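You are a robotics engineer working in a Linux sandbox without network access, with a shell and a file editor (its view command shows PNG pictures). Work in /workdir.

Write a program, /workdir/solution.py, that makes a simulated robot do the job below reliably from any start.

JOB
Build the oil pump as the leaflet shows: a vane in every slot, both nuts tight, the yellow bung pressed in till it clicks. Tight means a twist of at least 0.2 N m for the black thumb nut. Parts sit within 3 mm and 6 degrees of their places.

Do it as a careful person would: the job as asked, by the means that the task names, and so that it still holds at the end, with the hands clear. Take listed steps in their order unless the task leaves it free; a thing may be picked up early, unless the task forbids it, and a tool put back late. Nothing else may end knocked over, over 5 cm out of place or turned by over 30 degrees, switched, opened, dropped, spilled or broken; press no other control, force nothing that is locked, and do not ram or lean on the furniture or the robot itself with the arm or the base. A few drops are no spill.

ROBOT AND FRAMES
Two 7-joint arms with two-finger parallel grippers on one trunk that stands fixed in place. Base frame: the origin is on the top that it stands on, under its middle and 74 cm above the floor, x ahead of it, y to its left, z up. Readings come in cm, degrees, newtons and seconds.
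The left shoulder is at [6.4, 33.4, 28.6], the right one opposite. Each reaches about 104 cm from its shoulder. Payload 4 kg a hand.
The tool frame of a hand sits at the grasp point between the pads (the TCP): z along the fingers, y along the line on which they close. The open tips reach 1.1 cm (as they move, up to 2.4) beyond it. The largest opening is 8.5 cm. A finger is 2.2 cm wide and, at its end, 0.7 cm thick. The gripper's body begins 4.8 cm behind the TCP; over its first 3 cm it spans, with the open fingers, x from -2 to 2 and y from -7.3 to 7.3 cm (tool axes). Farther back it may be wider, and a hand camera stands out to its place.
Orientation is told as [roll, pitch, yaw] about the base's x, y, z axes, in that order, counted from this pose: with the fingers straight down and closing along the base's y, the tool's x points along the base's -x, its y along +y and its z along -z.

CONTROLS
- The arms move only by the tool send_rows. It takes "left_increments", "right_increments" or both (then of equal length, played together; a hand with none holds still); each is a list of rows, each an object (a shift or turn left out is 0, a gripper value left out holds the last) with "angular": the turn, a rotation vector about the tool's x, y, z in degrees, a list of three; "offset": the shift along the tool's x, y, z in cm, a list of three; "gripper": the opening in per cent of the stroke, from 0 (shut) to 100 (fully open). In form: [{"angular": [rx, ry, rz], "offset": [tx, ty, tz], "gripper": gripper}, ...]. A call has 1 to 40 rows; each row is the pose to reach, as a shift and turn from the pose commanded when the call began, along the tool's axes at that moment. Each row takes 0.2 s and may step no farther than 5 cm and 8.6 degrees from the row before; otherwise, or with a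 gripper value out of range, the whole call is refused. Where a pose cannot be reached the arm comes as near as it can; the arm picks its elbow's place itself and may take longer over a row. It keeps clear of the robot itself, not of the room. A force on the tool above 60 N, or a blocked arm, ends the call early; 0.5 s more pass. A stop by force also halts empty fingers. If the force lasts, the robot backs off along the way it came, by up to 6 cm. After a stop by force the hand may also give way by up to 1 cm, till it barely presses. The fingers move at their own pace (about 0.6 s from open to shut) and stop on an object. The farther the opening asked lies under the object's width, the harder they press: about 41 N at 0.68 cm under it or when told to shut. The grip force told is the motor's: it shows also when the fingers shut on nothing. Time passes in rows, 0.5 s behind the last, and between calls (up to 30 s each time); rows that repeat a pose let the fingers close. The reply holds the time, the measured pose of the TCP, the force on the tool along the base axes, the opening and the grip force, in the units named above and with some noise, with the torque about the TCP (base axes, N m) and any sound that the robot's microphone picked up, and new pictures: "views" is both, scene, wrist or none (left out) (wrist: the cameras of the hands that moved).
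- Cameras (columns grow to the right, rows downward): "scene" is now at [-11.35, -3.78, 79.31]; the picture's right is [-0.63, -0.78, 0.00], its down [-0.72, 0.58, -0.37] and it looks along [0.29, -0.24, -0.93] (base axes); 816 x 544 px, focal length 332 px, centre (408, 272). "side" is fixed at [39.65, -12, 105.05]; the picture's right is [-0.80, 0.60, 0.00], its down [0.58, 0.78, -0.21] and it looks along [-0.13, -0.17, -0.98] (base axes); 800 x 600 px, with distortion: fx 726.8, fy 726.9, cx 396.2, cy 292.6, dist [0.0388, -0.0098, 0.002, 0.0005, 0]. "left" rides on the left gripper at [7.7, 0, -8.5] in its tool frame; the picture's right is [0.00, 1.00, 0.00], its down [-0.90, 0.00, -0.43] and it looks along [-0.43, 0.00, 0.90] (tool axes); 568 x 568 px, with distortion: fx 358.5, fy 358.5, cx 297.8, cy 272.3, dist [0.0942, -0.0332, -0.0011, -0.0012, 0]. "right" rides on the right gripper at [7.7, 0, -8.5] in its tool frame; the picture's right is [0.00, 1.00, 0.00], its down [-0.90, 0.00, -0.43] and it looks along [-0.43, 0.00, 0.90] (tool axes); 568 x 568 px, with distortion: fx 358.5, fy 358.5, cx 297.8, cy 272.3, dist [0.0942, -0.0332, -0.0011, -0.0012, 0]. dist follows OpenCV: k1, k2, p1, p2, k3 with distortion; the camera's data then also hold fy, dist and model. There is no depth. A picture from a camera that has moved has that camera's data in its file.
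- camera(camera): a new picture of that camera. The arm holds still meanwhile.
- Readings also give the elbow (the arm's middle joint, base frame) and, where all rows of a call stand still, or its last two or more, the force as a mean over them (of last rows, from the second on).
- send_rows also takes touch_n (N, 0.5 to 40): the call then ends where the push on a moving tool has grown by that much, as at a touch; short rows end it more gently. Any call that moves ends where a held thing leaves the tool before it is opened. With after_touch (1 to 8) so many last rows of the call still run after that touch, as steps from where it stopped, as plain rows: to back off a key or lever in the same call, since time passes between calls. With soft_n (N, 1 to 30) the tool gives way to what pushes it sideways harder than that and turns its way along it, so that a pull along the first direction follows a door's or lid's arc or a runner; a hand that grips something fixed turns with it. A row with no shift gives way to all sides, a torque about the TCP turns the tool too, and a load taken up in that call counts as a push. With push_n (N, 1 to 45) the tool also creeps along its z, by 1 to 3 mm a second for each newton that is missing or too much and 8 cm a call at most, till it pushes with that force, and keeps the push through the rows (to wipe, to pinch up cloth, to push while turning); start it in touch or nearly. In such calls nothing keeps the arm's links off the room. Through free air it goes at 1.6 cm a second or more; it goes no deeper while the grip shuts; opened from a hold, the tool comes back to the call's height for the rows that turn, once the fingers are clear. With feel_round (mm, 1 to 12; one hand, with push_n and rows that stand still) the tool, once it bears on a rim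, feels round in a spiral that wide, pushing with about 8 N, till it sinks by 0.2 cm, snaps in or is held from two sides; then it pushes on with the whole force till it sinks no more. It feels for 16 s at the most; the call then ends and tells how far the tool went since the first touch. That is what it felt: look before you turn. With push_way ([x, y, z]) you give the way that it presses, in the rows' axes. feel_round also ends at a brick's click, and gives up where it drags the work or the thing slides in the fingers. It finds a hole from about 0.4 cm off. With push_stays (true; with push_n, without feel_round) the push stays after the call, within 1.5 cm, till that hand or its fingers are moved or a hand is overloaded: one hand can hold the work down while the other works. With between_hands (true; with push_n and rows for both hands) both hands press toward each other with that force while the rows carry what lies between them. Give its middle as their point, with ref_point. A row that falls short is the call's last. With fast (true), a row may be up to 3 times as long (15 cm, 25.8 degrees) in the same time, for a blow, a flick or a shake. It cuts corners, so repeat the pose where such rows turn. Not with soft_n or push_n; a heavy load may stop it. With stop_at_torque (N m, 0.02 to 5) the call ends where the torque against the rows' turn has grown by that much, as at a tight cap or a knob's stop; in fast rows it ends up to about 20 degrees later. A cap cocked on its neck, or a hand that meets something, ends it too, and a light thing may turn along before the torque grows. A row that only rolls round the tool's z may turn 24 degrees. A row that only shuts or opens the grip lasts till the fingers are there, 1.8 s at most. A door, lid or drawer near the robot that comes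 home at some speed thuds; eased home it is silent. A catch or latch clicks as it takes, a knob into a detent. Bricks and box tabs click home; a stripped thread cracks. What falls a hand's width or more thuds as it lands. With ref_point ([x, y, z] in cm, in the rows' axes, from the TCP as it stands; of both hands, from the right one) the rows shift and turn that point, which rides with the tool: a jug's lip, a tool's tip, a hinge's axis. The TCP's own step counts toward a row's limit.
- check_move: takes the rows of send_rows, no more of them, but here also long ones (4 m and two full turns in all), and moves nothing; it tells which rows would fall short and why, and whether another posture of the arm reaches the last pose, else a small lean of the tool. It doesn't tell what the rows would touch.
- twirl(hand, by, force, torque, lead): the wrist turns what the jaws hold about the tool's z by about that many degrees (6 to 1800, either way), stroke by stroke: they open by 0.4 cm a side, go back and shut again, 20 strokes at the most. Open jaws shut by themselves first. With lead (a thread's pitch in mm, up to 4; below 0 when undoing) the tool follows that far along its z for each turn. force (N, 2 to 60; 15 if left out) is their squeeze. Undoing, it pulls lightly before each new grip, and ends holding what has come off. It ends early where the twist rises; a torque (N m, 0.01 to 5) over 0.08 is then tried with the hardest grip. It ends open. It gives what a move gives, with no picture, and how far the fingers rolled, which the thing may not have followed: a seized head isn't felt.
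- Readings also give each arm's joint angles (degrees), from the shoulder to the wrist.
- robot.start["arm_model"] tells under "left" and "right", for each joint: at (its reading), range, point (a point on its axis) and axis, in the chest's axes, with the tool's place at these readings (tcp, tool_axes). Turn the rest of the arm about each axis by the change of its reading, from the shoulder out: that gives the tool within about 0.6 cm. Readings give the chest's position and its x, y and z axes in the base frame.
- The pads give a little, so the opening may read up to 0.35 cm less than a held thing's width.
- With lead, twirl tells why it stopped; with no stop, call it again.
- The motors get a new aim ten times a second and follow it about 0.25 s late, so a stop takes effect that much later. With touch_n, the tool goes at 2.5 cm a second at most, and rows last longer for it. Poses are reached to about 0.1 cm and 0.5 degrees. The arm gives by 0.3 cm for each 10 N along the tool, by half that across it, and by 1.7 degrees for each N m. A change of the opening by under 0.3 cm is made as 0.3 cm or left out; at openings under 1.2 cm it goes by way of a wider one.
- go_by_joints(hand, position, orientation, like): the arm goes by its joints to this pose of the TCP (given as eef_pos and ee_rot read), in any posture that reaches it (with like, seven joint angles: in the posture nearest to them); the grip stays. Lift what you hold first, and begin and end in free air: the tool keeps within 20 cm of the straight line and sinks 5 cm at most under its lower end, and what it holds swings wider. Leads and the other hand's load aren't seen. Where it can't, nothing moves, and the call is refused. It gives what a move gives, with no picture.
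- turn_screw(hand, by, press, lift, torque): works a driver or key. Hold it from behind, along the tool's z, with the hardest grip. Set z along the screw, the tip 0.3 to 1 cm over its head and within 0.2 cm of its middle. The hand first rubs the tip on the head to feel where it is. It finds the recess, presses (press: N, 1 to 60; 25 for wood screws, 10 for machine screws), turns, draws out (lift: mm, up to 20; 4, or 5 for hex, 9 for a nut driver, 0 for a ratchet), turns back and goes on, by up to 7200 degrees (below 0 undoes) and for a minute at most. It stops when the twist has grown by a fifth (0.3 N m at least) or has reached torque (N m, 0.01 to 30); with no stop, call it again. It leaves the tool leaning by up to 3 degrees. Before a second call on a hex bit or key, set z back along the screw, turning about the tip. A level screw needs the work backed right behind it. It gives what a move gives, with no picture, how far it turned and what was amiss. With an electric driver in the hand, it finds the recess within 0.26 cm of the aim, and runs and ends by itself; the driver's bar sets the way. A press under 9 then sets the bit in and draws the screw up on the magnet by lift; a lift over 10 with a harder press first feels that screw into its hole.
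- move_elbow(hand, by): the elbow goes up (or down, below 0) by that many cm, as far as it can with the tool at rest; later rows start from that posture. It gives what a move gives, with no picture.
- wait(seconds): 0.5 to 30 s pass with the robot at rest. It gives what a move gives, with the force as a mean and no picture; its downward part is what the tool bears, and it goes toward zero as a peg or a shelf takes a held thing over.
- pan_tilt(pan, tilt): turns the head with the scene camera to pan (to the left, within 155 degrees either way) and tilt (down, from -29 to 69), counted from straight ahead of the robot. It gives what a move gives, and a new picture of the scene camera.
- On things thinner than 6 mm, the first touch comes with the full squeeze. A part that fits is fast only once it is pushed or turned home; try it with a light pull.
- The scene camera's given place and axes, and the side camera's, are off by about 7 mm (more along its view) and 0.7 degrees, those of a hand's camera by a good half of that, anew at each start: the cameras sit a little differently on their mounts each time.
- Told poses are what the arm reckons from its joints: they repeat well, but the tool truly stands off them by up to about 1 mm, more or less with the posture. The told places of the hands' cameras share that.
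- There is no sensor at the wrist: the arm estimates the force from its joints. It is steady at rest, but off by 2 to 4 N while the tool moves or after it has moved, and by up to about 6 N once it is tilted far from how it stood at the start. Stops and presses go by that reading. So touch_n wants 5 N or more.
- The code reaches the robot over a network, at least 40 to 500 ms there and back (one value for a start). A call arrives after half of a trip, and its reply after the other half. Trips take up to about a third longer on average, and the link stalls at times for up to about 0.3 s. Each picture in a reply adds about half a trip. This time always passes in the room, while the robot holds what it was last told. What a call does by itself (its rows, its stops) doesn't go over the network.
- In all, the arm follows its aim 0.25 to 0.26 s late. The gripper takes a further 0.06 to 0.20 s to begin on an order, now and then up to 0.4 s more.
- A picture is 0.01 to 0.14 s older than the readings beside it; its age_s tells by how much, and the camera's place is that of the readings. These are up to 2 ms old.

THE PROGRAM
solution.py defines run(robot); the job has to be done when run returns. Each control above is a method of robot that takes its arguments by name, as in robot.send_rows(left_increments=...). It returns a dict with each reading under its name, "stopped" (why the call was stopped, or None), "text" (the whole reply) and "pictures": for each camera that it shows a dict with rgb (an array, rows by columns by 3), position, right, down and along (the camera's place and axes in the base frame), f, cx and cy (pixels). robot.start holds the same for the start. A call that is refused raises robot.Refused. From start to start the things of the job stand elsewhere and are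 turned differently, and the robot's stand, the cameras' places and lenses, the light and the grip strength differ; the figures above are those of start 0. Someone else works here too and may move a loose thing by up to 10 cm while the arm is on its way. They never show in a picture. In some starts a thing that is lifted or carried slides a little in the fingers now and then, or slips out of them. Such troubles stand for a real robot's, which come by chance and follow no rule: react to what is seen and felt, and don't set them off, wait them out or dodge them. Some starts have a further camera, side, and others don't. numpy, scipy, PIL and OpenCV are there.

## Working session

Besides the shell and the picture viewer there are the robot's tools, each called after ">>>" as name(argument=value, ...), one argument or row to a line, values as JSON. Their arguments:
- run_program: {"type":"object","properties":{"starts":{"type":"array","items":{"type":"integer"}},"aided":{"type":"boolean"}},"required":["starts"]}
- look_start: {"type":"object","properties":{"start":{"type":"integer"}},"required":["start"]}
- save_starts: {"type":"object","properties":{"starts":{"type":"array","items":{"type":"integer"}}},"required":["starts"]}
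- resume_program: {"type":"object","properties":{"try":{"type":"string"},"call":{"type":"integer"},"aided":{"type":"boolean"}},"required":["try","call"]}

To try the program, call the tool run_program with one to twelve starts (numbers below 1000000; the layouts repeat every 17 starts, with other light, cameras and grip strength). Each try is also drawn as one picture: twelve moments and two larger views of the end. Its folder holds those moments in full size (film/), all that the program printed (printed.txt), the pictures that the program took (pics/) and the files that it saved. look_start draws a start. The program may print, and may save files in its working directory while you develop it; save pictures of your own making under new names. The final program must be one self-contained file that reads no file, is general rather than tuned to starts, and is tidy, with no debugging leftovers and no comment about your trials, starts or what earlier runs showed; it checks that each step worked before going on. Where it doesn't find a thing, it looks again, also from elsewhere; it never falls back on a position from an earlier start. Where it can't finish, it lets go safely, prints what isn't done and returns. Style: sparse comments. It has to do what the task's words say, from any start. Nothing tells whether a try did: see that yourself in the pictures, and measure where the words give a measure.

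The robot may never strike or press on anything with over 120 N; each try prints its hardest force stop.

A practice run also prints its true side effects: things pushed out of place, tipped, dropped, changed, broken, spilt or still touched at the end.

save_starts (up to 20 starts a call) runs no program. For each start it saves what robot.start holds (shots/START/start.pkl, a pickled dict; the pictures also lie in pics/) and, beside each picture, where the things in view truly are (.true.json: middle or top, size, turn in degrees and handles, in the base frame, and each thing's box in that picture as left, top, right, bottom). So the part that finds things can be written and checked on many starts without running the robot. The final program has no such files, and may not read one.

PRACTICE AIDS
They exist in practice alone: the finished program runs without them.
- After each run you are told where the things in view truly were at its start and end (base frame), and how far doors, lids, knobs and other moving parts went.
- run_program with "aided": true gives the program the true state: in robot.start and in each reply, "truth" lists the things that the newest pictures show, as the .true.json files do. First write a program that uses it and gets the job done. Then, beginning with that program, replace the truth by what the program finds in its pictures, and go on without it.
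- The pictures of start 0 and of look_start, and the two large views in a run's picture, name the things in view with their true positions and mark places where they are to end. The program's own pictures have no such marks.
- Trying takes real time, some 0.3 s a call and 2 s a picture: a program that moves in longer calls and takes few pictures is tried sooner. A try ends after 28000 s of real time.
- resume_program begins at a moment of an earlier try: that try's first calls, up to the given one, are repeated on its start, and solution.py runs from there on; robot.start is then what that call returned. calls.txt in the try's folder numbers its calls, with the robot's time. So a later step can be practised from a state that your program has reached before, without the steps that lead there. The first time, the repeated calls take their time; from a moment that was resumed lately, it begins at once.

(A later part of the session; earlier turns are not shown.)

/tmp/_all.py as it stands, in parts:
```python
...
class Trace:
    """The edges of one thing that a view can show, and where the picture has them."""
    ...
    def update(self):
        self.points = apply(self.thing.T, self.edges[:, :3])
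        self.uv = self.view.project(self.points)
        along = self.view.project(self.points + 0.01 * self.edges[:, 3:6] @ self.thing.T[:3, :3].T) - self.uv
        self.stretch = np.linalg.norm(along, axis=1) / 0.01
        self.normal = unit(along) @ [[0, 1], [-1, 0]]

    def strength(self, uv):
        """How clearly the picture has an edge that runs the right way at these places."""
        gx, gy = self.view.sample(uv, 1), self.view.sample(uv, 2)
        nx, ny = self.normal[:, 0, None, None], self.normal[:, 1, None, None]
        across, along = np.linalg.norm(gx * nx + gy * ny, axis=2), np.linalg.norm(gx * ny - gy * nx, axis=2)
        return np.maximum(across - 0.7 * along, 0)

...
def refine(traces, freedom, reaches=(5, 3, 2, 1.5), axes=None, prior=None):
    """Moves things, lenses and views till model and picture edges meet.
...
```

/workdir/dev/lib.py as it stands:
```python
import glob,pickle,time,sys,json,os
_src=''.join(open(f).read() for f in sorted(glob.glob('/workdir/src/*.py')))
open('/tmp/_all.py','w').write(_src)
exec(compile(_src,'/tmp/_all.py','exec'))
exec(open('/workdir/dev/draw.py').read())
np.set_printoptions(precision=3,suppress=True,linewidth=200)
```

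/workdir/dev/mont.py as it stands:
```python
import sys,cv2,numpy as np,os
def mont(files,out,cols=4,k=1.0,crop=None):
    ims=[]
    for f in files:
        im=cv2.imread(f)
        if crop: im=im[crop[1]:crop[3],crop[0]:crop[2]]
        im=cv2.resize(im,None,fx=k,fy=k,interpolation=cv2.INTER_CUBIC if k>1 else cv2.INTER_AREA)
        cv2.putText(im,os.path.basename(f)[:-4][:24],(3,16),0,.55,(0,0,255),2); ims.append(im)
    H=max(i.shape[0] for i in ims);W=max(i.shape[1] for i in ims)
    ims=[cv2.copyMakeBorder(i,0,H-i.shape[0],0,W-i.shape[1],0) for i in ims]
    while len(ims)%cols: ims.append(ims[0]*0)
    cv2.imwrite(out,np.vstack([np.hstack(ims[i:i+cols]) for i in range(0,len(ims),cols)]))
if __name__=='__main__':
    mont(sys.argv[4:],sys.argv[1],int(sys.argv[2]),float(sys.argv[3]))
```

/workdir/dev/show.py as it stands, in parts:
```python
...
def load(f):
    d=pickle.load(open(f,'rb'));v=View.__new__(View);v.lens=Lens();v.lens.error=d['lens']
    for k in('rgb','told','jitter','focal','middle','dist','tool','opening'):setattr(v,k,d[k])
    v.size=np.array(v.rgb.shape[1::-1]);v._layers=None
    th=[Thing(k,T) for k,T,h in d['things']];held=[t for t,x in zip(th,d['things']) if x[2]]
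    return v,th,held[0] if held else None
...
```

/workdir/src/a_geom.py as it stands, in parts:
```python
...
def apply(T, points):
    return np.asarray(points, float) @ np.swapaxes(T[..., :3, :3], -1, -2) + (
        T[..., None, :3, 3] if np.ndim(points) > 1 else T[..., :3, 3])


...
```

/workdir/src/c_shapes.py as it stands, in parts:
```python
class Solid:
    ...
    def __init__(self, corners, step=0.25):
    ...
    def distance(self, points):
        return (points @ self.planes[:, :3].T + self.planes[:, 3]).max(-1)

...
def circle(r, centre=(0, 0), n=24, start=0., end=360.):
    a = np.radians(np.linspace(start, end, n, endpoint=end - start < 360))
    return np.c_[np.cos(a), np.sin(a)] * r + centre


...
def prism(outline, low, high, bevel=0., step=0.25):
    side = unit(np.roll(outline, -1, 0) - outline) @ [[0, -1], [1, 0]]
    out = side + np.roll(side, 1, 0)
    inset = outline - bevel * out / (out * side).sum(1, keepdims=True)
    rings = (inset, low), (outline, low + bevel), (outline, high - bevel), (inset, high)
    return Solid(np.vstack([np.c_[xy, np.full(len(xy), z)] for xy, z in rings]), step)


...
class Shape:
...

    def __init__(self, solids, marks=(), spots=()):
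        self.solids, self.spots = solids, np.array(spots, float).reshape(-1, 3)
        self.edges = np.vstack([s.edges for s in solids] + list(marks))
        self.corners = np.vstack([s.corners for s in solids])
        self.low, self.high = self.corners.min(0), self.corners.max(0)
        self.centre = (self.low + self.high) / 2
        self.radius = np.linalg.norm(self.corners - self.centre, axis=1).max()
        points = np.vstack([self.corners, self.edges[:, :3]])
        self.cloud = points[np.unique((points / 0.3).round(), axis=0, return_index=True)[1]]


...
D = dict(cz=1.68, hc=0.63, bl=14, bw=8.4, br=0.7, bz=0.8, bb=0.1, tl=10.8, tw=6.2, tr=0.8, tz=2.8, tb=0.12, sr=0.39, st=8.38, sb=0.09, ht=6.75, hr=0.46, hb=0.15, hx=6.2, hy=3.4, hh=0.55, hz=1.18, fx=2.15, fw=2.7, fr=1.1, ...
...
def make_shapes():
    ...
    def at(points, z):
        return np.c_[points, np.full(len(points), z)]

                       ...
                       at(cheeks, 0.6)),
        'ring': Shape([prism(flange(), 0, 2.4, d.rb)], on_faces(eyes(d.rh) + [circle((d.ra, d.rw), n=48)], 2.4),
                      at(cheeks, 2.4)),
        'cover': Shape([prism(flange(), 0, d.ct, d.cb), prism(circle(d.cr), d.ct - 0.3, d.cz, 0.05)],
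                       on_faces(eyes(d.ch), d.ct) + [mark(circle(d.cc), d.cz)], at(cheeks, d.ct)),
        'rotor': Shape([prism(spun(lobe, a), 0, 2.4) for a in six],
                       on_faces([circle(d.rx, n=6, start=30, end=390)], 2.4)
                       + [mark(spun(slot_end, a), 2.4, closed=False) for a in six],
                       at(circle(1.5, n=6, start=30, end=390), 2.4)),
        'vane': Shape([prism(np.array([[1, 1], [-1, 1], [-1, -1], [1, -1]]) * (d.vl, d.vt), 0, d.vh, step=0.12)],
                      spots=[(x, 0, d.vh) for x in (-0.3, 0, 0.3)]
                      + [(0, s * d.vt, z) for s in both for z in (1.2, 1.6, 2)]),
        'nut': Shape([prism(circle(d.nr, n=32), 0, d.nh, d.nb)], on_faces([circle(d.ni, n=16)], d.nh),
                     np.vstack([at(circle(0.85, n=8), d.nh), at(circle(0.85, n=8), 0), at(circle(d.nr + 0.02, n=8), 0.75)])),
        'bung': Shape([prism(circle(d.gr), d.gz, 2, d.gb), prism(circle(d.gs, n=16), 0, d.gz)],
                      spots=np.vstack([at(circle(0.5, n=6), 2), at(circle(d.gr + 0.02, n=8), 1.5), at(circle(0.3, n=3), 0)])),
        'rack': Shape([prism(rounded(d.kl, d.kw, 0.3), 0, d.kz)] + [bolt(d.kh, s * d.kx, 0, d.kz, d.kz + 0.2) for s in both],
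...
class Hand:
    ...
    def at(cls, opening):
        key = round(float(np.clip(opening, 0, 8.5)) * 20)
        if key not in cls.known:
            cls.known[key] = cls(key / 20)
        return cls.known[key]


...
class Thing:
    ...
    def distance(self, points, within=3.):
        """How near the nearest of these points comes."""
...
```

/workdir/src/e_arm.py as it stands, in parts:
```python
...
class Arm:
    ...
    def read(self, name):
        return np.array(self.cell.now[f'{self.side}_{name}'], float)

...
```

```bash
cd /workdir; cat src/h_bench.py src/i_job.py dev/tail.py
```

```text
TALLEST = 27.
STOCK = {'ring': 1, 'cover': 1, 'rotor': 1, 'plate': 2, 'rack': 2, 'nut': 2, 'bung': 1}
ON_END = about(1, 90)
ON_SIDE = about(0, 90)
FALLEN = {
    'plate': [np.eye(3)],
    'ring': [ON_SIDE],
    'cover': [about(0, 180), ON_SIDE],
    'rotor': [ON_END, ON_END @ about(2, 30)],
    'vane': [ON_END @ about(2, 90), ON_END],
    'nut': [ON_END],
    'bung': [ON_END, about(0, 180)],
}


def resting(kind, R, level):
    """The pose of a part that lies on the bench with its middle over the origin."""
    shape = SHAPES[kind]
    x, y, _ = R @ shape.centre
    return pose([-x, -y, level - (shape.corners @ R.T)[:, 2].min()], R)


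class Bench:
    """Finds the things on the bench and keeps track of them."""

    def __init__(self, robot):
        self.cell = cell = Cell(robot)
        rods = [rod(a.foot, a.foot + 32 * UP, 4.9) for a in cell.arms]
        rods += [rod((0, 0, 0), (0, 0, 10), 5.), rod((7, 0, 9), (-10, 0, 9), 3.), rod((0, 0, 9), (-13, 0, 75), 2.2)]
        self.posts = Thing('posts', np.eye(4), Shape(rods))
        self.arm = self.planner = self.body = self.wood = None
        self.overview, self.fitted = [], []

    def others(self, *but):
        return [self.posts] + [t for t in self.cell.things if t not in but]

    def loose(self, kind):
        return [t for t in self.cell.all(kind) if t not in self.fitted]

    def sweep(self):
        """Pictures from high above, all round the arm's foot."""
        arm, views = self.arm, []
        arm.fingers(STROKE)
        for bearing in sorted(range(-110, 111, 44), reverse=bool(heading(arm.T[:3, 3] - arm.foot) > 0)):
            for reach, back in ((29, 0), (26, 0), (29, 8), (26, 15), (26, 25)):
                toward = bearing - back * np.sign(bearing)
                T = pose(arm.foot + about(2, toward) @ (reach, 0, TALLEST + 5), leaning(toward + 180, 17))
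                found = arm.posture([T], arm.q)
                if found and arm.hand_room(T, STROKE) > 2:
                    arm.travel(found[0][0])
                    views.append(arm.look())
                    break
        self.overview = views
        return views

    def park(self, arm):
        arm.travel(arm.posture([pose(arm.foot + (32, 0, TALLEST + 13), leaning(180, 0))], arm.q)[0][0])

    def find_pump(self):
        """Looks round with the arm on whose side the hands stand, then with the other."""
        cell = self.cell
        arms = cell.arms if sum(a.T[1, 3] for a in cell.arms) > 0 else cell.arms[::-1]
        for arm in arms:
            if arm.T[2, 3] < TALLEST + 7:
                arm.move(shifted(arm.T, (TALLEST + 7 - arm.T[2, 3]) * UP), 3)
        for arm, other in (arms, arms[::-1], arms):
            cell.level = TALLEST
            self.arm, self.planner = arm, Planner(arm)
            self.park(other)
            views = self.sweep()
            body = find_body(views, [self.posts])
            if body and calibrate(views, body, [self.posts], 1.6, 0.05) > 0.45:
                self.body, cell.level = body, 0.
                cell.things = [body] + find_leaflets(views, arm.foot, [self.posts, body])
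                return
        raise Trouble("the pump's body is nowhere to be seen")

    def study_pump(self):
        """Close views of the body give its place, the bench's height and how the camera sits."""
        body, views = self.body, []
        for _ in range(7):
            self.arm.travel(self.planner.vantage(body.centre, 19, views))
            views.append(self.arm.look())
            if len(views) >= 4 and calibrate(views, body, self.others(), 0.8, 0.3) > 0.55:
                break
        else:
            raise Trouble("the pump's body can't be measured")
        self.cell.level = body.T[2, 3]
        for turned in (0, 180):
            unions = Thing('unions', body.T @ flat(0, 0, 0, turned))
            if tinted('unions', colour(views, unions, self.others())):
                self.cell.things.append(unions)
        self.wood = np.median(shades(self.overview, apply(body.T, np.c_[circle(11), np.zeros(24)]), self.others()), axis=0)

    def rests(self, kind):
        upright = pose([0, 0, self.cell.level + PIN_TOP * (kind == 'plate')])
        return [upright] + [resting(kind, R, self.cell.level) for R in FALLEN.get(kind, ())]

    def seek(self, views, kind, count, centre, reach, least=0.42):
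        """Adds the best things of a kind that the views show; they are sought upright first."""
        found = []
        for rest in self.rests(kind):
            if sum(t.score > 0.6 for t in found) < count:
                found += sightings(views, kind, rest, centre, reach, self.others())
        added = []
        for thing in sorted(found, key=lambda t: -t.score):
            if len(added) < count and thing.score > least and all(thing.clearance(t) > -0.3 for t in self.cell.things):
                self.cell.things.append(thing)
                added.append(thing)
        return added

    def take_stock(self):
        cell, views = self.cell, self.overview
        for kind, count in STOCK.items():
            self.seek(views, kind, count, self.body.centre, 46)
        self.seek(views, 'block', 1, self.body.centre, 46, 0.6)
        for plate in cell.all('plate'):
            if plate.T[2, 3] > 1:
                cell.things.append(Thing('stand', shifted(plate.T, -PIN_TOP * UP)))
        for rack in cell.all('rack'):
            cell.things += [Thing('vane', rack.T @ flat(k * RACK_PITCH, 0, RACK_FLOOR, 90)) for k in (-1, 0, 1)]

    def close_views(self, target, distance, count):
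        views = []
        self.arm.fingers(STROKE)
        for _ in range(count):
            self.arm.travel(self.planner.vantage(target, distance, views))
            views.append(self.arm.look())
        return views

    def search(self, kind, near=None):
        """Looks for a part that isn't where it was: round its last place, then over the whole bench."""
        if near is not None:
            place = np.array([*near[:2], self.cell.level])
            found = self.seek(self.close_views(place, 28, 2), kind, 1, place, 17, 0.5)
            if found:
                return found[0]
        found = self.seek(self.sweep(), kind, 1, self.body.centre, 50)
        if not found:
            raise Trouble(f'no {kind} is to be seen')
        return found[0]

    def confirm(self, part, view):
        """Measures a loose part from close by; false if it isn't there."""
        before, others = part.T, self.others()
        spin = 0.01 if PERIOD.get(part.kind) == 0 and tilt_of(before) < 30 else 10
        holders = [t for t in self.cell.all('rack') if part.kind == 'vane' and t.clearance(part) < 0]
        for rack in holders:
            was = rack.T
            lock_on([Trace(view, rack, others)], rack, slides(rack.centre, 0.5, 0.07, (-1, 0, 1)))
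            fit_on_bench([view], rack, others, freedom=(1, 1, 0.1, 0.05, 0.05, 3))
            for vane in self.loose('vane'):
                if np.linalg.norm(vane.centre - rack.centre) < RACK_PITCH + 1:
                    vane.T = rack.T @ inv(was) @ vane.T
        if holders:
            score = fit_on_bench([view], part, others, (2.5, 1.5), (0.08, 0.08, 0.02, 0.3, 0.3, 2))
        else:
            lock_on([Trace(view, part, others)], part, slides(part.centre, 0.6, 0.07, (-3, 0, 3) if spin > 1 else (0,)))
            score = fit_on_bench([view], part, others, freedom=(1, 1, 0.08, 0.2, 0.2, spin))
        part.score = score
        if score > 0.38 and tinted(part.kind, colour([view], part, others)):
            return True
        part.T = before
        return False

    def free_spots(self, part):
        """Bare places on the bench where the arm moves freely, those near the part first."""
        bearing, reach = pairs(np.arange(-120, 121, 6), np.arange(21, 42, 3))
        places = self.arm.foot + reach[:, None] * (about(2, bearing) @ (1, 0, 0)) + self.cell.level * UP
        radius, spots = part.shape.radius + 2, []
        disc = np.vstack([circle(r, n=14) for r in np.linspace(0.8, radius, 5)])
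        for place in sorted(places, key=lambda p: np.linalg.norm(p - part.centre) + abs(np.linalg.norm(p - self.arm.foot) - 31)):
            points = place + np.c_[disc, np.full(len(disc), 0.05)]
            if any(np.linalg.norm(place - s) < 7 for s in spots) or min(t.distance(points) for t in self.others(part)) < 1.5:
                continue
            ratio = shades(self.overview, points, self.others()) / self.wood
            if len(ratio) >= len(disc) and np.mean((np.ptp(ratio, axis=1) < 0.16 * ratio.mean(1)) & (ratio.min(1) > 0.6)) > 0.97:
                spots.append(place)
                if len(spots) == 4:
                    break
        return spots
TOUCH = 8.
PLATE, ROTOR, COVER, BOSS = 0.6, 2.4, 1.3, 1.7


class Job(Bench):
    def seat(self, z, top, fall, floor, across=0., spin=0., sweep=0., on=None):
        """A seat at a height over the body's foot, where things stand up to the height top."""
        base = self.body.T if on is None else shifted(on.T, (self.body.T[2, 3] - on.T[2, 3]) * UP)
        T = base @ flat(0, 0, z, spin) @ flat(across, 0)
        return Seat(T, STUD_TOP + 1.2 - z, top - z, fall, floor + self.cell.level, sweep)

    def plan(self, part, seats):
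        """A carry to one of the seats or, where no grip suits both ends, to a place on the way."""
        way = self.planner.carry(part, seats)
        if way:
            return way
        kind, level = part.kind, self.cell.level
        upright = pose([0, 0, level])
        same = pose(R=about(2, -heading(part.T[:3, np.argmin(abs(part.T[2, :3]))]))) @ pose(R=part.T[:3, :3])
        for spot in self.free_spots(part):
            for rest in [upright] + [resting(kind, same[:3, :3], level)] * int(tilt_of(part.T) > 30):
                period = (PERIOD.get(kind, 180) or 1) if rest is upright else 360
                stops = [Seat(flat(*spot[:2], 0, yaw) @ rest, LIFT, 0, 0.25, level) for yaw in range(0, period, 30)]
                while stops and (way := self.planner.carry(part, stops, tries=400)):
                    if self.planner.carry(part, seats, way.put.part, 400):
                        return way
                    stops.remove(way.put.seat)
        raise Trouble(f'no way to grip the {kind}')

    def fetch(self, part, seats):
        """Takes the part; gives the way to its seat."""
        arm = self.arm
        for _ in range(4):
            way = self.plan(part, seats)
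            wide = max([w for w in (6.5, 5., 3.5) if arm.hand_room(way.hover, w) > 0.8] + [way.opening])
            if arm.opening > wide + 0.5 and arm.hand_room(way.hover, arm.opening) < 1.2 or arm.opening < wide - 0.5:
                arm.fingers(wide)
            arm.travel(way.q)
            before = part.T
            if not self.confirm(part, arm.look()):
                self.cell.things.remove(part)
                raise Missing(part)
            change = part.T @ inv(before)
            if gap(part.T, before)[0] < 0.5 and gap(part.T, before)[1] < 4:
                break
        tool, path = change @ way.tool, change @ way.path
        arm.move(path[0], opening=way.opening)
        arm.fingers(way.opening)
        stopped = arm.play(np.vstack([arm.line(path[2], 0.45), between(path[2], tool, np.arange(1, 5) / 4)]), touch_n=TOUCH)
        if stopped:
            arm.move(path[0])
            self.planner.shunned.append(way.tool)
            raise Trouble(f'the fingers met something beside the {part.kind}')
        arm.settle(tool, 0.03)
        arm.fingers(0)
        if not -0.5 < arm.opening - way.width < 0.25 or arm.opening < 0.12:
            arm.fingers(way.opening)
            arm.move(path[0])
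            raise Trouble(f'the fingers missed the {part.kind}')
        arm.held, arm.width, arm.hold = part, way.width, self.squared(inv(arm.T) @ change @ way.part, way.grip)
        arm.play(np.vstack([arm.line(path[2], 0.35), path[1::-1]]))
        return way

    @staticmethod
    def squared(hold, grip):
        """The pads centre a part and turn it flat against themselves."""
        ideal = inv(grip)
        angle = turn_of(hold[:3, :3] @ ideal[:3, :3].T)[1]
        return pose(hold[:3, 3] * (1, 0, 1), about(1, angle) @ ideal[:3, :3])

    def measure_hold(self, view):
        """Measures how the part lies between the pads."""
        arm, part, others = self.arm, self.arm.held, self.others()
        axes = view.tool[:3, :3]
        roll = 0.4 if part.kind in ('plate', 'ring', 'cover', 'vane') else 2
        freedom = {part: (0.25, 0.05, 0.25, roll, 3, roll)}
        refine([Trace(view, part, others)], freedom, (4, 2.5, 1.5), axes)
        part.score = agreement([Trace(view, part, others)])
        arm.hold = inv(view.tool) @ part.T

    def lower(self, goal, way):
        """Slides the held part down onto its seat; tells how far above the planned depth it stopped."""
        arm, seat = self.arm, way.seat
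        tool = goal @ inv(arm.hold)
        arm.settle(shifted(tool, (seat.entry + 0.25) * UP))
        heights = [*np.arange(seat.entry + 0.15, seat.entry - 0.6, -0.1), *np.arange(seat.entry - 0.7, way.drop, -0.2)]
        heights = [h for h in heights if h > way.drop + 0.02] + [way.drop]
        arm.play(pose(np.outer(heights, UP)) @ tool, touch_n=TOUCH)
        return arm.T[2, 3] - tool[2, 3] - way.drop

    def release(self, way):
        arm = self.arm
        part, arm.held = arm.held, None
        arm.fingers(arm.width + 0.7)
        up = way.hover[2, 3] - arm.T[2, 3]
        arm.play([shifted(arm.T, h * UP) for h in (0.3, 0.7, *np.linspace(1.3, max(up, 1.5), int(up) + 1))])
        return part

    def bring(self, way):
        """Carries the held part over its seat and lowers it."""
        arm, seat = self.arm, way.seat
        arm.travel(way.q)
        if not seat.entry:
            self.measure_hold(arm.look())
            self.lower(way.part, way)
            return
        for _ in range(4):
            arm.move(shifted(way.part @ inv(arm.hold), (seat.entry + 0.7) * UP), 1.)
            view = arm.look()
            arm.register(view, [self.body] + self.fitted, self.others())
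            self.measure_hold(view)
            if self.lower(way.part, way) < 0.3:
                return
        raise Trouble(f"the {arm.held.kind} doesn't slide into place")

    def fit(self, kind, seats):
        """Brings a part of this kind to one of the seats; gives the way, with the part still in the hand."""
        near = None
        for _ in range(8):
            try:
                part = (self.loose(kind) or [None])[0] or self.search(kind, near)
                way = self.fetch(part, seats).put
                self.bring(way)
                if way.seat in seats:
                    return way
                self.release(way).T = way.part
            except Missing as missing:
                near = missing.args[0].centre
        raise Trouble(f'the {kind} could not be fitted')

    def stack(self, kind, seats):
        way = self.fit(kind, seats)
        part = self.release(way)
        part.T = way.part
        seats.remove(way.seat)
        self.fitted.append(part)
        self.inspect(part)
        return part

    def inspect(self, part):
        self.arm.fingers(max(self.arm.opening, 5))
        view = self.arm.look()
        self.arm.register(view, [self.body], self.others())
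        part.score = fit_on_bench([view], part, self.others(), freedom=(0.1, 0.1, 0.1, 0.2, 0.2, 2))

    def build(self):
        self.find_pump()
        self.take_stock()
        self.study_pump()
        z = DECK
        self.stack('plate', [self.seat(z, STUD_TOP, 1.6, z)])
        z += PLATE
        rotor = self.stack('rotor', [self.seat(z, SHAFT_TOP, 1.2, z)])
        self.stack('ring', [self.seat(z, STUD_TOP, 1.6, z)])
        slots = [self.seat(z, z + ROTOR, 1.6, z + ROTOR, SLOT, a, on=rotor) for a in range(0, 360, 60)]
        while slots:
            self.stack('vane', slots)
        z += ROTOR
        self.stack('plate', [self.seat(z, STUD_TOP, 1., z)])
        z += PLATE
        self.stack('cover', [self.seat(z, STUD_TOP, 0.8, z)])


def run(robot):
    Job(robot).build()
# ---- development hooks ----
import pickle, time, traceback, os
np.set_printoptions(precision=2, suppress=True, linewidth=220)
_LOG = open('log.txt', 'w')
_S = {'n': 0, 'calls': 0, 'job': None}


def log(*a):
    j = _S['job']
    print(f"[{_S['calls']} {j.cell.now['time']:.0f}]" if j else '', *a, file=_LOG, flush=True)


def six(A, B):
    return np.concatenate([A[:3, 3] - B[:3, 3], turn_of(A[:3, :3] @ B[:3, :3].T)])


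def hook(cls, name, after=None, before=None):
    if not hasattr(cls, name):
        return
    f = getattr(cls, name)

    def g(self, *a, **k):
        pre = before(self, *a, **k) if before else None
        try:
            r = f(self, *a, **k)
        except Trouble as e:
            if not getattr(e, 'logged', 0):
                log('!!', name, type(e).__name__, e); e.logged = 1
            raise
        if after:
            after(self, r, pre, *a, **k)
        return r
    setattr(cls, name, g)


def _called(self, r, pre, control, **k):
    now = self.cell.now
    snd = [l for l in now['text'].split('\n') if 'sound' in l.lower() or 'heard' in l.lower()]
    if r or snd:
        log('   call', control, 'stopped:', r, snd, 'F', self.read('wrist_force'), 'M', self.read('wrist_torque'))


def _count(self, *a, **k):
    _S['calls'] += 1


def _looked(self, v, pre):
    _S['n'] += 1
    _S['view'] = v
    v.n = _S['n']


def snap(tag, v=None):
    v, j = v or _S['view'], _S['job']
    pickle.dump(dict(rgb=v.rgb, told=v.told, jitter=v.jitter, lens=v.lens.error, focal=v.focal, middle=v.middle, dist=v.dist, tool=v.tool, opening=v.opening,
                     things=[(t.kind, t.T, t is j.arm.held) for t in j.cell.things]), open(f'v{v.n:03d}_{tag}.pkl', 'wb'))


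hook(Arm, 'call', _called, _count)
hook(Arm, 'look', _looked, _count)
hook(Arm, 'travel')
hook(Arm, 'settle', lambda s, r, p, T, *a: log('   settle', _S['calls'] - p, six(s.T, T)), lambda *a: _S['calls'])
hook(Arm, 'register', lambda s, r, p, v, *a: log('   register', six(s.T, p)), lambda s, *a: s.T)
hook(Bench, 'find_pump', lambda s, r, p: log('pump', s.body.T[:3, 3], s.arm.lens.error, [(t.T[:2, 3], round(t.score, 2)) for t in s.cell.all('leaflet')]))
hook(Bench, 'study_pump', lambda s, r, p: log('study', s.body.T[:3, 3], round(yaw_of(s.body.T), 2), s.arm.lens.error, len(s.cell.all('unions'))))
hook(Bench, 'seek', lambda s, r, p, v, kind, *a: log(' seek', kind, [(t.centre.round(1), round(tilt_of(t.T)), round(t.score, 2)) for t in r]))
hook(Bench, 'confirm', lambda s, r, p, part, v: (log('  confirm', v.n, part.kind, r, round(part.score, 2), six(part.T, p)), snap('confirm')), lambda s, part, v: part.T)
hook(Job, 'plan', lambda s, w, p, part, seats: log('plan', part.kind, 'final' if w.put.seat in seats else 'STOP', f'cost {w.cost:.1f} lean {np.degrees(np.arcsin(w.tool[2, 0])):.0f} drop {w.put.drop:.2f} open {w.opening:.2f} cpu {time.process_time() - p:.0f}'), lambda *a: time.process_time())
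hook(Job, 'fetch', lambda s, w, p, part, *a: log('  held', part.kind, s.arm.opening, s.arm.read('finger_force'), six(s.arm.hold, inv(w.grip))))
hook(Job, 'measure_hold', lambda s, r, p, v: (log('  hold', v.n, round(s.arm.held.score, 2), six(s.arm.hold, p), 'y', s.arm.hold[1, 3].round(2)), snap('hold')), lambda s, v: s.arm.hold)
hook(Job, 'lower', lambda s, r, p, *a: log('  lower', round(r, 2), s.arm.read('wrist_force')))
hook(Job, 'inspect', lambda s, r, p, part, *a: (log('  inspect', _S['view'].n, part.kind, r, round(part.score, 2), six(part.T, p)), snap('inspect')), lambda s, part, *a: part.T)
hook(Job, '__init__', lambda s, r, p, robot: _S.update(job=s))
_run = run


def run(robot):
    try:
        _run(robot)
    except Exception:
        log(traceback.format_exc())
        print('EXC', traceback.format_exc().splitlines()[-1])
    log('end cpu', round(time.process_time()))
```

```bash
cd /workdir; cat runs/007_start14/log.txt | cut -c1-200 | grep -v '^  \|^Trace' | tail -32; echo; tail -5 runs/007_start3/calls.txt | cut -c1-400; echo; tail -4 runs/007_start14/calls.txt | cut -c1-400; ls runs/007_start3; cat dev/fake.py dev/t7.py dev/show.py
```

```text
[16 31] pump [ 16.56 -35.94  -0.01] [-0.08  0.34 -0.59 -0.16  0.    0.04] [(array([-11.23, -31.18]), np.float64(0.59))]
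[16 31]  seek ring [(array([ 24.5, -37.4,   1.2]), 0, np.float64(0.83))]
[16 31]  seek cover [(array([ 10. , -45.7,   0.8]), 0, np.float64(0.77))]
[16 31]  seek rotor [(array([ 29.6, -55.9,   1.2]), 0, np.float64(0.62))]
[16 31]  seek plate [(array([ 11.1, -62.6,   2.2]), 0, np.float64(0.76)), (array([ 20.2, -62.6,   2.2]), 0, np.float64(0.75))]
[16 31]  seek rack [(array([ 18.5, -10.8,   0.8]), 0, np.float64(0.81)), (array([ 10.9, -10.9,   0.8]), 0, np.float64(0.75))]
[16 31]  seek nut [(array([ 35.4, -26.6,   0.8]), 0, np.float64(0.67)), (array([ 35.4, -40.4,   0.8]), 0, np.float64(0.59))]
[16 31]  seek bung [(array([ 15.6, -22.3,   1. ]), 0, np.float64(0.69))]
[16 31]  seek block [(array([ 32. , -10.3,   0.7]), 0, np.float64(0.78))]
[26 71] study [ 16.52 -35.96   0.01] 90.03 [-0.13  0.56 -0.49 -0.08  0.15  0.28] 0
[26 71] plan plate final cost 5.2 lean 45 drop 0.83 open 6.80 cpu 1
[28 76]   confirm 11 plate True 0.89 [-0.11  0.1  -0.02  0.02 -0.   -0.17]
[35 85]    settle 4 [-0.05 -0.04 -0.01 -0.42 -0.07  0.02]
[37 88]   held plate 5.38 35.5 [0.06 0.   0.02 0.   0.42 0.  ]
[41 93]    register [ 0.01 -0.01 -0.01 -0.01 -0.01 -0.02]
[41 93]   hold 12 0.88 [ 0.09 -0.01 -0.02  0.07 -0.23 -0.03] y -0.01
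[45 96]    settle 4 [ 0.05 -0.06  0.01  0.08 -0.05  0.14]
[46 103]   lower 0.04 [-4.5 -2.5  0. ]
[50 107]    register [-0.01  0.02  0.06  0.02 -0.04 -0.02]
[50 107]   inspect 13 plate None 0.87 [ 0.02  0.02  0.05 -0.02 -0.   -0.17]
[50 107] plan rotor final cost 4.7 lean 40 drop 0.00 open 5.44 cpu 2
[55 129]   confirm 14 rotor True 0.51 [-0.16  0.02  0.01  0.01 -0.    0.13]
[62 137]    settle 4 [ 0.   -0.07  0.05  0.32 -0.38 -0.34]
[64 140]   held rotor 4.03 35.0 [-0.07  0.    0.02  0.    0.29  0.  ]
[66 142] !! call Trouble the robot refused a move: it found no way there; nothing moved
[66 142] Traceback (most recent call last):
<run_path>.Trouble: the robot refused a move: it found no way there; nothing moved

[66 142] end cpu 22

73 186.8 s send_rows
74 187.9 s send_rows
75 189.8 s send_rows
76 191.7 s send_rows
77 193.7 s go_by_joints

62 137.3 s send_rows
63 138.5 s send_rows
64 140.2 s send_rows
65 141.7 s go_by_joints
calls.txt
film
film.png
log.txt
pics
printed.txt
solution.py
v011_confirm.pkl
v012_hold.pkl
v013_inspect.pkl
v014_confirm.pkl
v017_confirm.pkl
# kinematic stand-in for the robot, for dry runs of the planner
class Fake:
    class Refused(Exception): pass
    def __init__(s,k):
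        s.start=pickle.load(open(f'/workdir/shots/{k}/start.pkl','rb'));s.now=dict(s.start);s.calls=0
        s.c={h:Chain(s.start['arm_model'][h],s.start['chest position']) for h in('left','right')}
    def set(s,h,q,dt):
        T=s.c[h].tool(q);s.now=dict(s.now);s.calls+=1
        s.now.update({h+'_joint angles':list(q),h+'_eef_pos':list(T[:3,3]),h+'_ee_rot':list(Rotation.from_matrix(T[:3,:3]@DOWN).as_euler('xyz',degrees=True)),'time':s.now['time']+dt,'stopped':None})
        return s.now
    def go_by_joints(s,hand,position,orientation,like): return s.set(hand,np.array(like),1.4+.048*abs(np.array(like)-s.now[hand+'_joint angles']).max())
    def send_rows(s,**kw):
        for h in s.c:
            rows=kw.get(h+'_increments')
            if rows:
                q=np.array(s.now[h+'_joint angles']);T=s.c[h].tool(q)
                p=s.c[h].follow(q,[T@pose(r['offset'],turn(r['angular'])) for r in rows])
                if s.c[h].slack(p).min()<0: print('LIMIT',p[s.c[h].slack(p).argmin()])
                s.set(h,p[-1],.5+.2*len(rows))
                if 'gripper' in rows[-1]: s.now[h+'_opening']=rows[-1]['gripper']*.0855
        return s.now
    def camera(s,camera): return {'pictures':{camera:s.start['pictures'][camera]}}
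exec(open('/workdir/dev/lib.py').read());exec(open('dev/fake.py').read())
np.set_printoptions(precision=1)
NAMES={'port plate':'plate','pump rotor':'rotor','cam ring':'ring','pump vane':'vane','pump cover':'cover','black thumb nut':'nut','priming bung':'bung','pump leaflet':'leaflet'}
def world(k):
    out={}
    for f in glob.glob(f'/workdir/shots/{k}/pics/*.true.json'):
        for t in json.load(open(f))['things']:
            if t['name'] in NAMES: out[(t['name'],tuple(t['centre']))]=t
    th=[]
    for t in out.values():
        kind=NAMES[t['name']];R=about(2,t['yaw'])@about(1,t.get('tilt',0));th.append(Thing(kind,pose(np.array(t['centre'])-R@SHAPES[kind].centre,R)))
        if not t.get('tilt'): th[-1].T[2,3]=t['foot_top_z'][0]
    p=[t for t in th if t.kind=='plate'];c=(p[0].T[:3,3]+p[1].T[:3,3])/2;s=np.sign(c[1])
    b=flat(18.5,51,0,-90) if s>0 else flat(16.5,c[1]+26.5,0,90)
    th+=[Thing('body',b),Thing('unions',b),*[Thing('stand',flat(*t.T[:2,3],0,90)) for t in p],Thing('block',b@flat(25.6,-15.5,0,90))]+[Thing('rack',b@flat(25,y)) for y in(-2,5.5)]
    if not any(t.kind=='leaflet' for t in th): th.append(Thing('leaflet',b@flat(1,27)))
    return th
if __name__=='__main__':
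  for k in map(int,sys.argv[1:]):
    f=Fake(k);cell=Cell(f);cell.things=world(k);body=cell.all('body')[0]
    arm,far=cell.arms if body.T[1,3]>0 else cell.arms[::-1]
    far.travel(far.posture([pose(far.foot+(32,0,40),leaning(180,0))],far.q)[0][0])
    P=Planner(arm);B=body.T;out=[]
    def seat(z,fall,floor,x=0,a=0,sweep=0): return Seat(B@flat(0,0,z,a)@flat(x,0),STUD_TOP+1.1-z,0,fall,floor,sweep)
    slots=[seat(3.4,1.6,5.8,SLOT,a) for a in range(0,360,60)];studs=[seat(8.2,0,7.7+.5,4,a,90) for a in(0,180)]
    todo={kd:cell.all(kd) for kd in FACES}
    for kind,seats in [('plate',[seat(2.8,1.6,2.8)]),('rotor',[seat(3.4,1.2,3.4)]),('ring',[seat(3.4,1.6,3.4)])]+[('vane',slots)]*6+[('plate',[seat(5.8,1,5.8)]),('cover',[seat(6.4,.8,6.4)]),('nut',studs),('nut',studs),('bung',[seat(7.1,0,8.1)])]:
        if not todo[kind]: out.append(kind+' missing');continue
        part=todo[kind].pop(0);t0=time.time();w=P.carry(part,seats);t1=time.time()
        if not w: out.append(f'{kind} NONE at {part.T[:2,3]} {t1-t0:.0f}s');part.T=seats[0].T;seats.pop(0);continue
        lean=np.degrees(np.arcsin(w.tool[2,0]));msg=''
        try:
            arm.fingers(w.opening);arm.travel(w.q);arm.move(w.tool);arm.fingers(w.width);arm.held,arm.hold,arm.width=part,inv(w.grip),w.width;arm.move(w.hover)
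            arm.travel(w.put.q);arm.move(shifted(w.put.tool,w.put.drop*UP));arm.held=None;arm.fingers(w.width+.7);arm.move(w.put.hover)
        except Trouble as e: msg=str(e);arm.held=None
        part.T=w.put.part;seats.remove(w.put.seat)
        out.append(f'{kind} c{w.cost:.0f} l{lean:.0f} d{w.put.drop:.1f}'+(f' {t1-t0:.0f}+{time.time()-t1:.0f}s' if time.time()-t0>4 else '')+msg)
    print(k,round(f.now['time']),'; '.join(out),flush=True)
exec(open('/workdir/dev/lib.py').read())
def load(f):
    d=pickle.load(open(f,'rb'));v=View.__new__(View);v.lens=Lens();v.lens.error=d['lens']
    for k in('rgb','told','jitter','focal','middle','dist','tool','opening'):setattr(v,k,d[k])
    v.size=np.array(v.rgb.shape[1::-1]);v._layers=None
    th=[Thing(k,T) for k,T,h in d['things']];held=[t for t,x in zip(th,d['things']) if x[2]]
    return v,th,held[0] if held else None
if __name__=='__main__':
    run,k,r,cols=sys.argv[1],float(sys.argv[2]),int(sys.argv[3]),int(sys.argv[4]);ims=[]
    for n in sys.argv[5:]:
        plain=n.endswith('p');f=sorted(glob.glob(f'/workdir/runs/{run}/v{int(n.rstrip("p")):03d}_*.pkl'))[-1];v,th,held=load(f)
        c=held.centre if held else apply(v.tool,[0,0,2])-2.5*UP
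        im=draw(v,[] if plain else [t for t in th if t.kind not in('stand','leaflet','unions') and np.linalg.norm(t.centre-c)<12],th,k=k,crop=(c,r))
        cv2.putText(im,os.path.basename(f)[:-4],(3,16),0,.55,(0,0,255),2);ims.append(im)
    sheet(ims,cols,'/workdir/t.png')
```

```bash
cd /workdir; python3 dev/show.py 007_start3 2 130 3 11 12 13 14 17 17p
```

```text
(no output)
```

View /workdir/t.png

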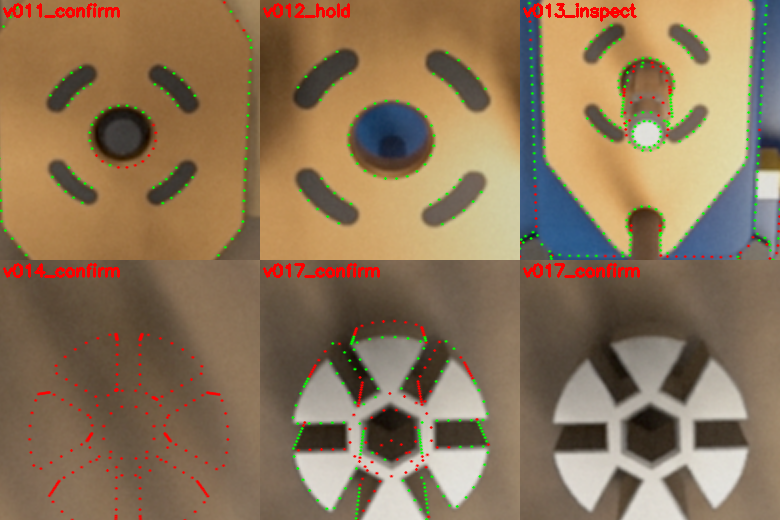

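```bash
cd /workdir; cat dev/draw.py | head -30; python3 dev/show.py 007_start3 4 250 2 17 17p; cp t.png t1.png;  python3 dev/show.py 007_start14 4 250 2 14 14p; python3 dev/mont.py t2.png 1 1 t1.png t.png
```

```text
def draw(view,things,others=None,k=2,crop=None):
    im=(255*(view.rgb[...,::-1]/255.)**.8).astype(np.uint8);im=cv2.resize(im,None,fx=k,fy=k,interpolation=cv2.INTER_CUBIC)
    for t in things:
        tr=Trace(view,t,things if others is None else others)
        if not len(tr.edges):continue
        tr.match(2);m=tr.misses()
        for uv,w,s,e in zip(tr.uv,tr.weight,tr.share,m):
            p=((uv+.5)*k-.5)
            cv2.circle(im,tuple((p*16).round().astype(int).tolist()),12,(0,255,0) if w>.4*s and abs(e)<1 else (0,0,255),-1,cv2.LINE_AA,4)
    if crop is not None:
        c=np.clip((view.project(np.array([crop[0]]))[0]*k).astype(int),crop[1],view.size*k-crop[1]).astype(int);im=im[c[1]-crop[1]:c[1]+crop[1],c[0]-crop[1]:c[0]+crop[1]]
    return im
def sheet(ims,cols,out='t.png'):
    H=max(i.shape[0] for i in ims);W=max(i.shape[1] for i in ims)
    ims=[cv2.copyMakeBorder(i,0,H-i.shape[0],0,W-i.shape[1],0) for i in ims]
    while len(ims)%cols: ims.append(ims[0]*0)
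    cv2.imwrite(out,np.vstack([np.hstack(ims[i:i+cols]) for i in range(0,len(ims),cols)]))
def toolof(s,h): return pose(s[h+'_eef_pos'],Rotation.from_euler('xyz',s[h+'_ee_rot'],degrees=True).as_matrix()@DOWN)
import pickle,time,glob,sys
np.set_printoptions(precision=3,suppress=True,linewidth=200)
```

View /workdir/t2.png

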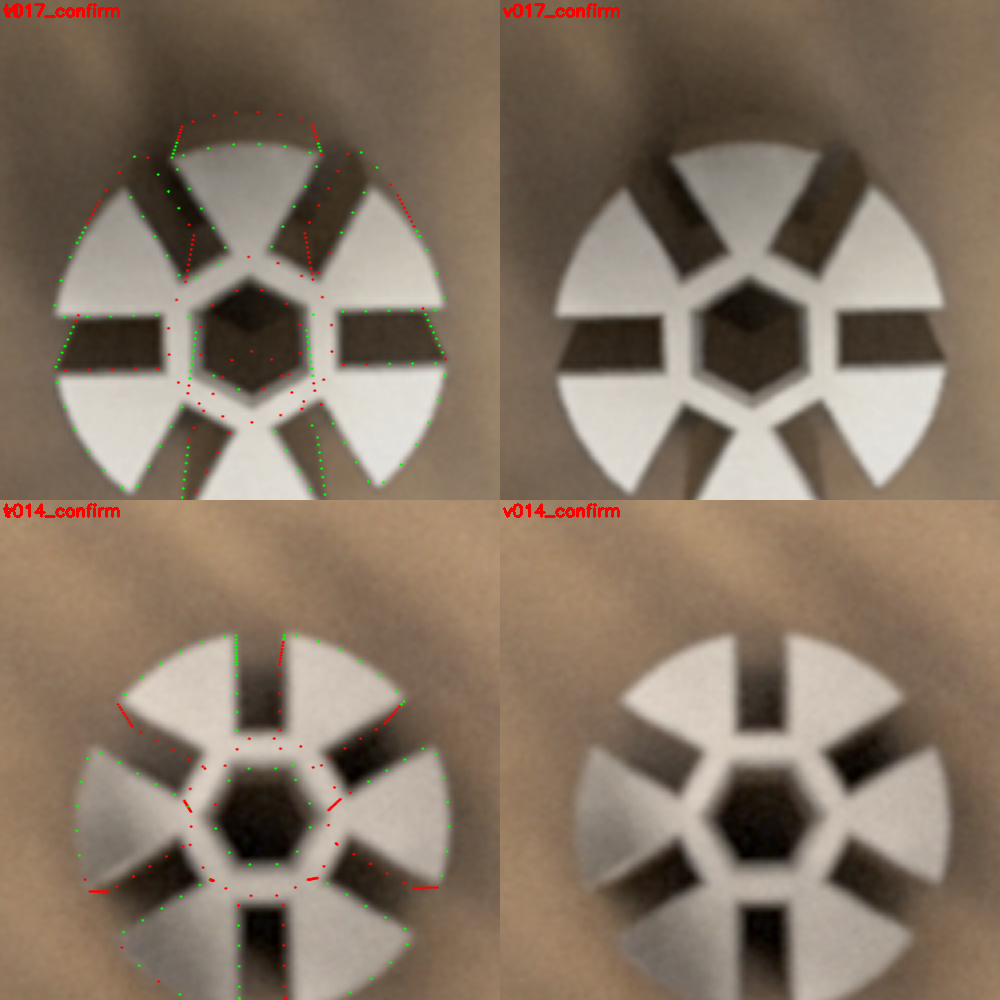

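```bash
cd /workdir; cat dev/lib.py; cat > dev/t8.py <<'E'
# tune D parameters on saved views: t8.py kind "p1,p2" files...
exec(open('/workdir/dev/show.py').read().split("if __name__")[0])
kind,names=sys.argv[1],sys.argv[2].split(',');data=[]
for f in sys.argv[3:]:
    v,th,held=load(f);c=apply(v.tool,[0,0,2])
    data.append((v,th,min([t for t in th if t.kind==kind],key=lambda t:np.linalg.norm(t.centre-c))))
def cost(vals):
    D.update(zip(names,vals));sh=make_shapes()[kind];tot=0
    for v,th,t in data:
        c=Thing(kind,t.T,sh);o=[x for x in th if x is not t]
        refine([Trace(v,c,o)],{c:(.3,.3,.15,.5,.5,3)},(3,2,1.5))
        tr=Trace(v,c,o);tr.update();s=tr.strength(tr.uv[:,None])[:,0];tot+=(tr.share*np.sqrt(s)).sum()/tr.share.sum()
    return tot/len(data)
x=np.array([D[n] for n in names],float);best=cost(x)
for step in(.03,.015,.007):
    for rep in range(2):
        for i in range(len(x)):
            for s in(1,-1):
                while True:
                    y=x.copy();y[i]+=s*step;c=cost(y)
                    if c>best+1e-4:x,best=y,c
                    else:break
print(dict(zip(names,x.round(3))),best)
E
python3 - <<'E'
import re
s=open('/workdir/src/c_shapes.py').read()
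s=s.replace("""    def __init__(self, solids, marks=(), spots=()):
        self.solids, self.spots = solids, np.array(spots, float).reshape(-1, 3)
        self.edges = np.vstack([s.edges for s in solids] + list(marks))
""","""    def __init__(self, solids, marks=(), spots=(), core=()):
        self.edges = np.vstack([s.edges for s in solids] + list(marks))
        for solid in core:
            self.edges = self.edges[solid.distance(self.edges[:, :3]) > -0.02]
        self.solids, self.spots = solids = solids + list(core), np.array(spots, float).reshape(-1, 3)
""")
s=s.replace("""        self.edges = np.vstack([s.edges for s in solids] + list(marks))
        for solid in core:
            self.edges = self.edges[solid.distance(self.edges[:, :3]) > -0.02]
        self.solids, self.spots = solids = solids + list(core), np.array(spots, float).reshape(-1, 3)
        self.corners = np.vstack([s.corners for s in solids])
""","""        edges = np.vstack([s.edges for s in solids])
        for solid in core:
            edges = edges[solid.distance(edges[:, :3] * (1, 1, 0) + solid.centre) > -0.01]
        self.edges = np.vstack([edges, *marks])
        self.solids, self.spots = [*solids, *core], np.array(spots, float).reshape(-1, 3)
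        self.corners = np.vstack([s.corners for s in solids])
""")
s=s.replace("""                       at(circle(1.5, n=6, start=30, end=390), 2.4)),""","""                       at(circle(1.5, n=6, start=30, end=390), 2.4),
                       [prism(circle(d.si / 0.866, n=6, start=30, end=390), 0, 2.4)]),""")
open('/workdir/src/c_shapes.py','w').write(s)
E
sed -i 's/si=0.83/si=0.9/' src/c_shapes.py
time python3 dev/t8.py rotor rr,sw,si,rx runs/007_start3/v017* runs/007_start14/v014*; python3 dev/t8.py plate fx,fw,fr,ph,pc,ki,ko runs/007_start*/v01[123]*
```

```text
import glob,pickle,time,sys,json,os
_src=''.join(open(f).read() for f in sorted(glob.glob('/workdir/src/*.py')))
open('/tmp/_all.py','w').write(_src)
exec(compile(_src,'/tmp/_all.py','exec'))
exec(open('/workdir/dev/draw.py').read())
np.set_printoptions(precision=3,suppress=True,linewidth=200)
{'rr': np.float64(1.99), 'sw': np.float64(0.305), 'si': np.float64(0.9), 'rx': np.float64(0.63)} 5.8498374414278
{'fx': np.float64(2.128), 'fw': np.float64(2.67), 'fr': np.float64(1.078), 'ph': np.float64(0.523), 'pc': np.float64(0.715), 'ki': np.float64(1.39), 'ko': np.float64(1.813)} 6.440260980164226
real	0m6.283s
user	0m6.364s
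sys	0m0.061s
```

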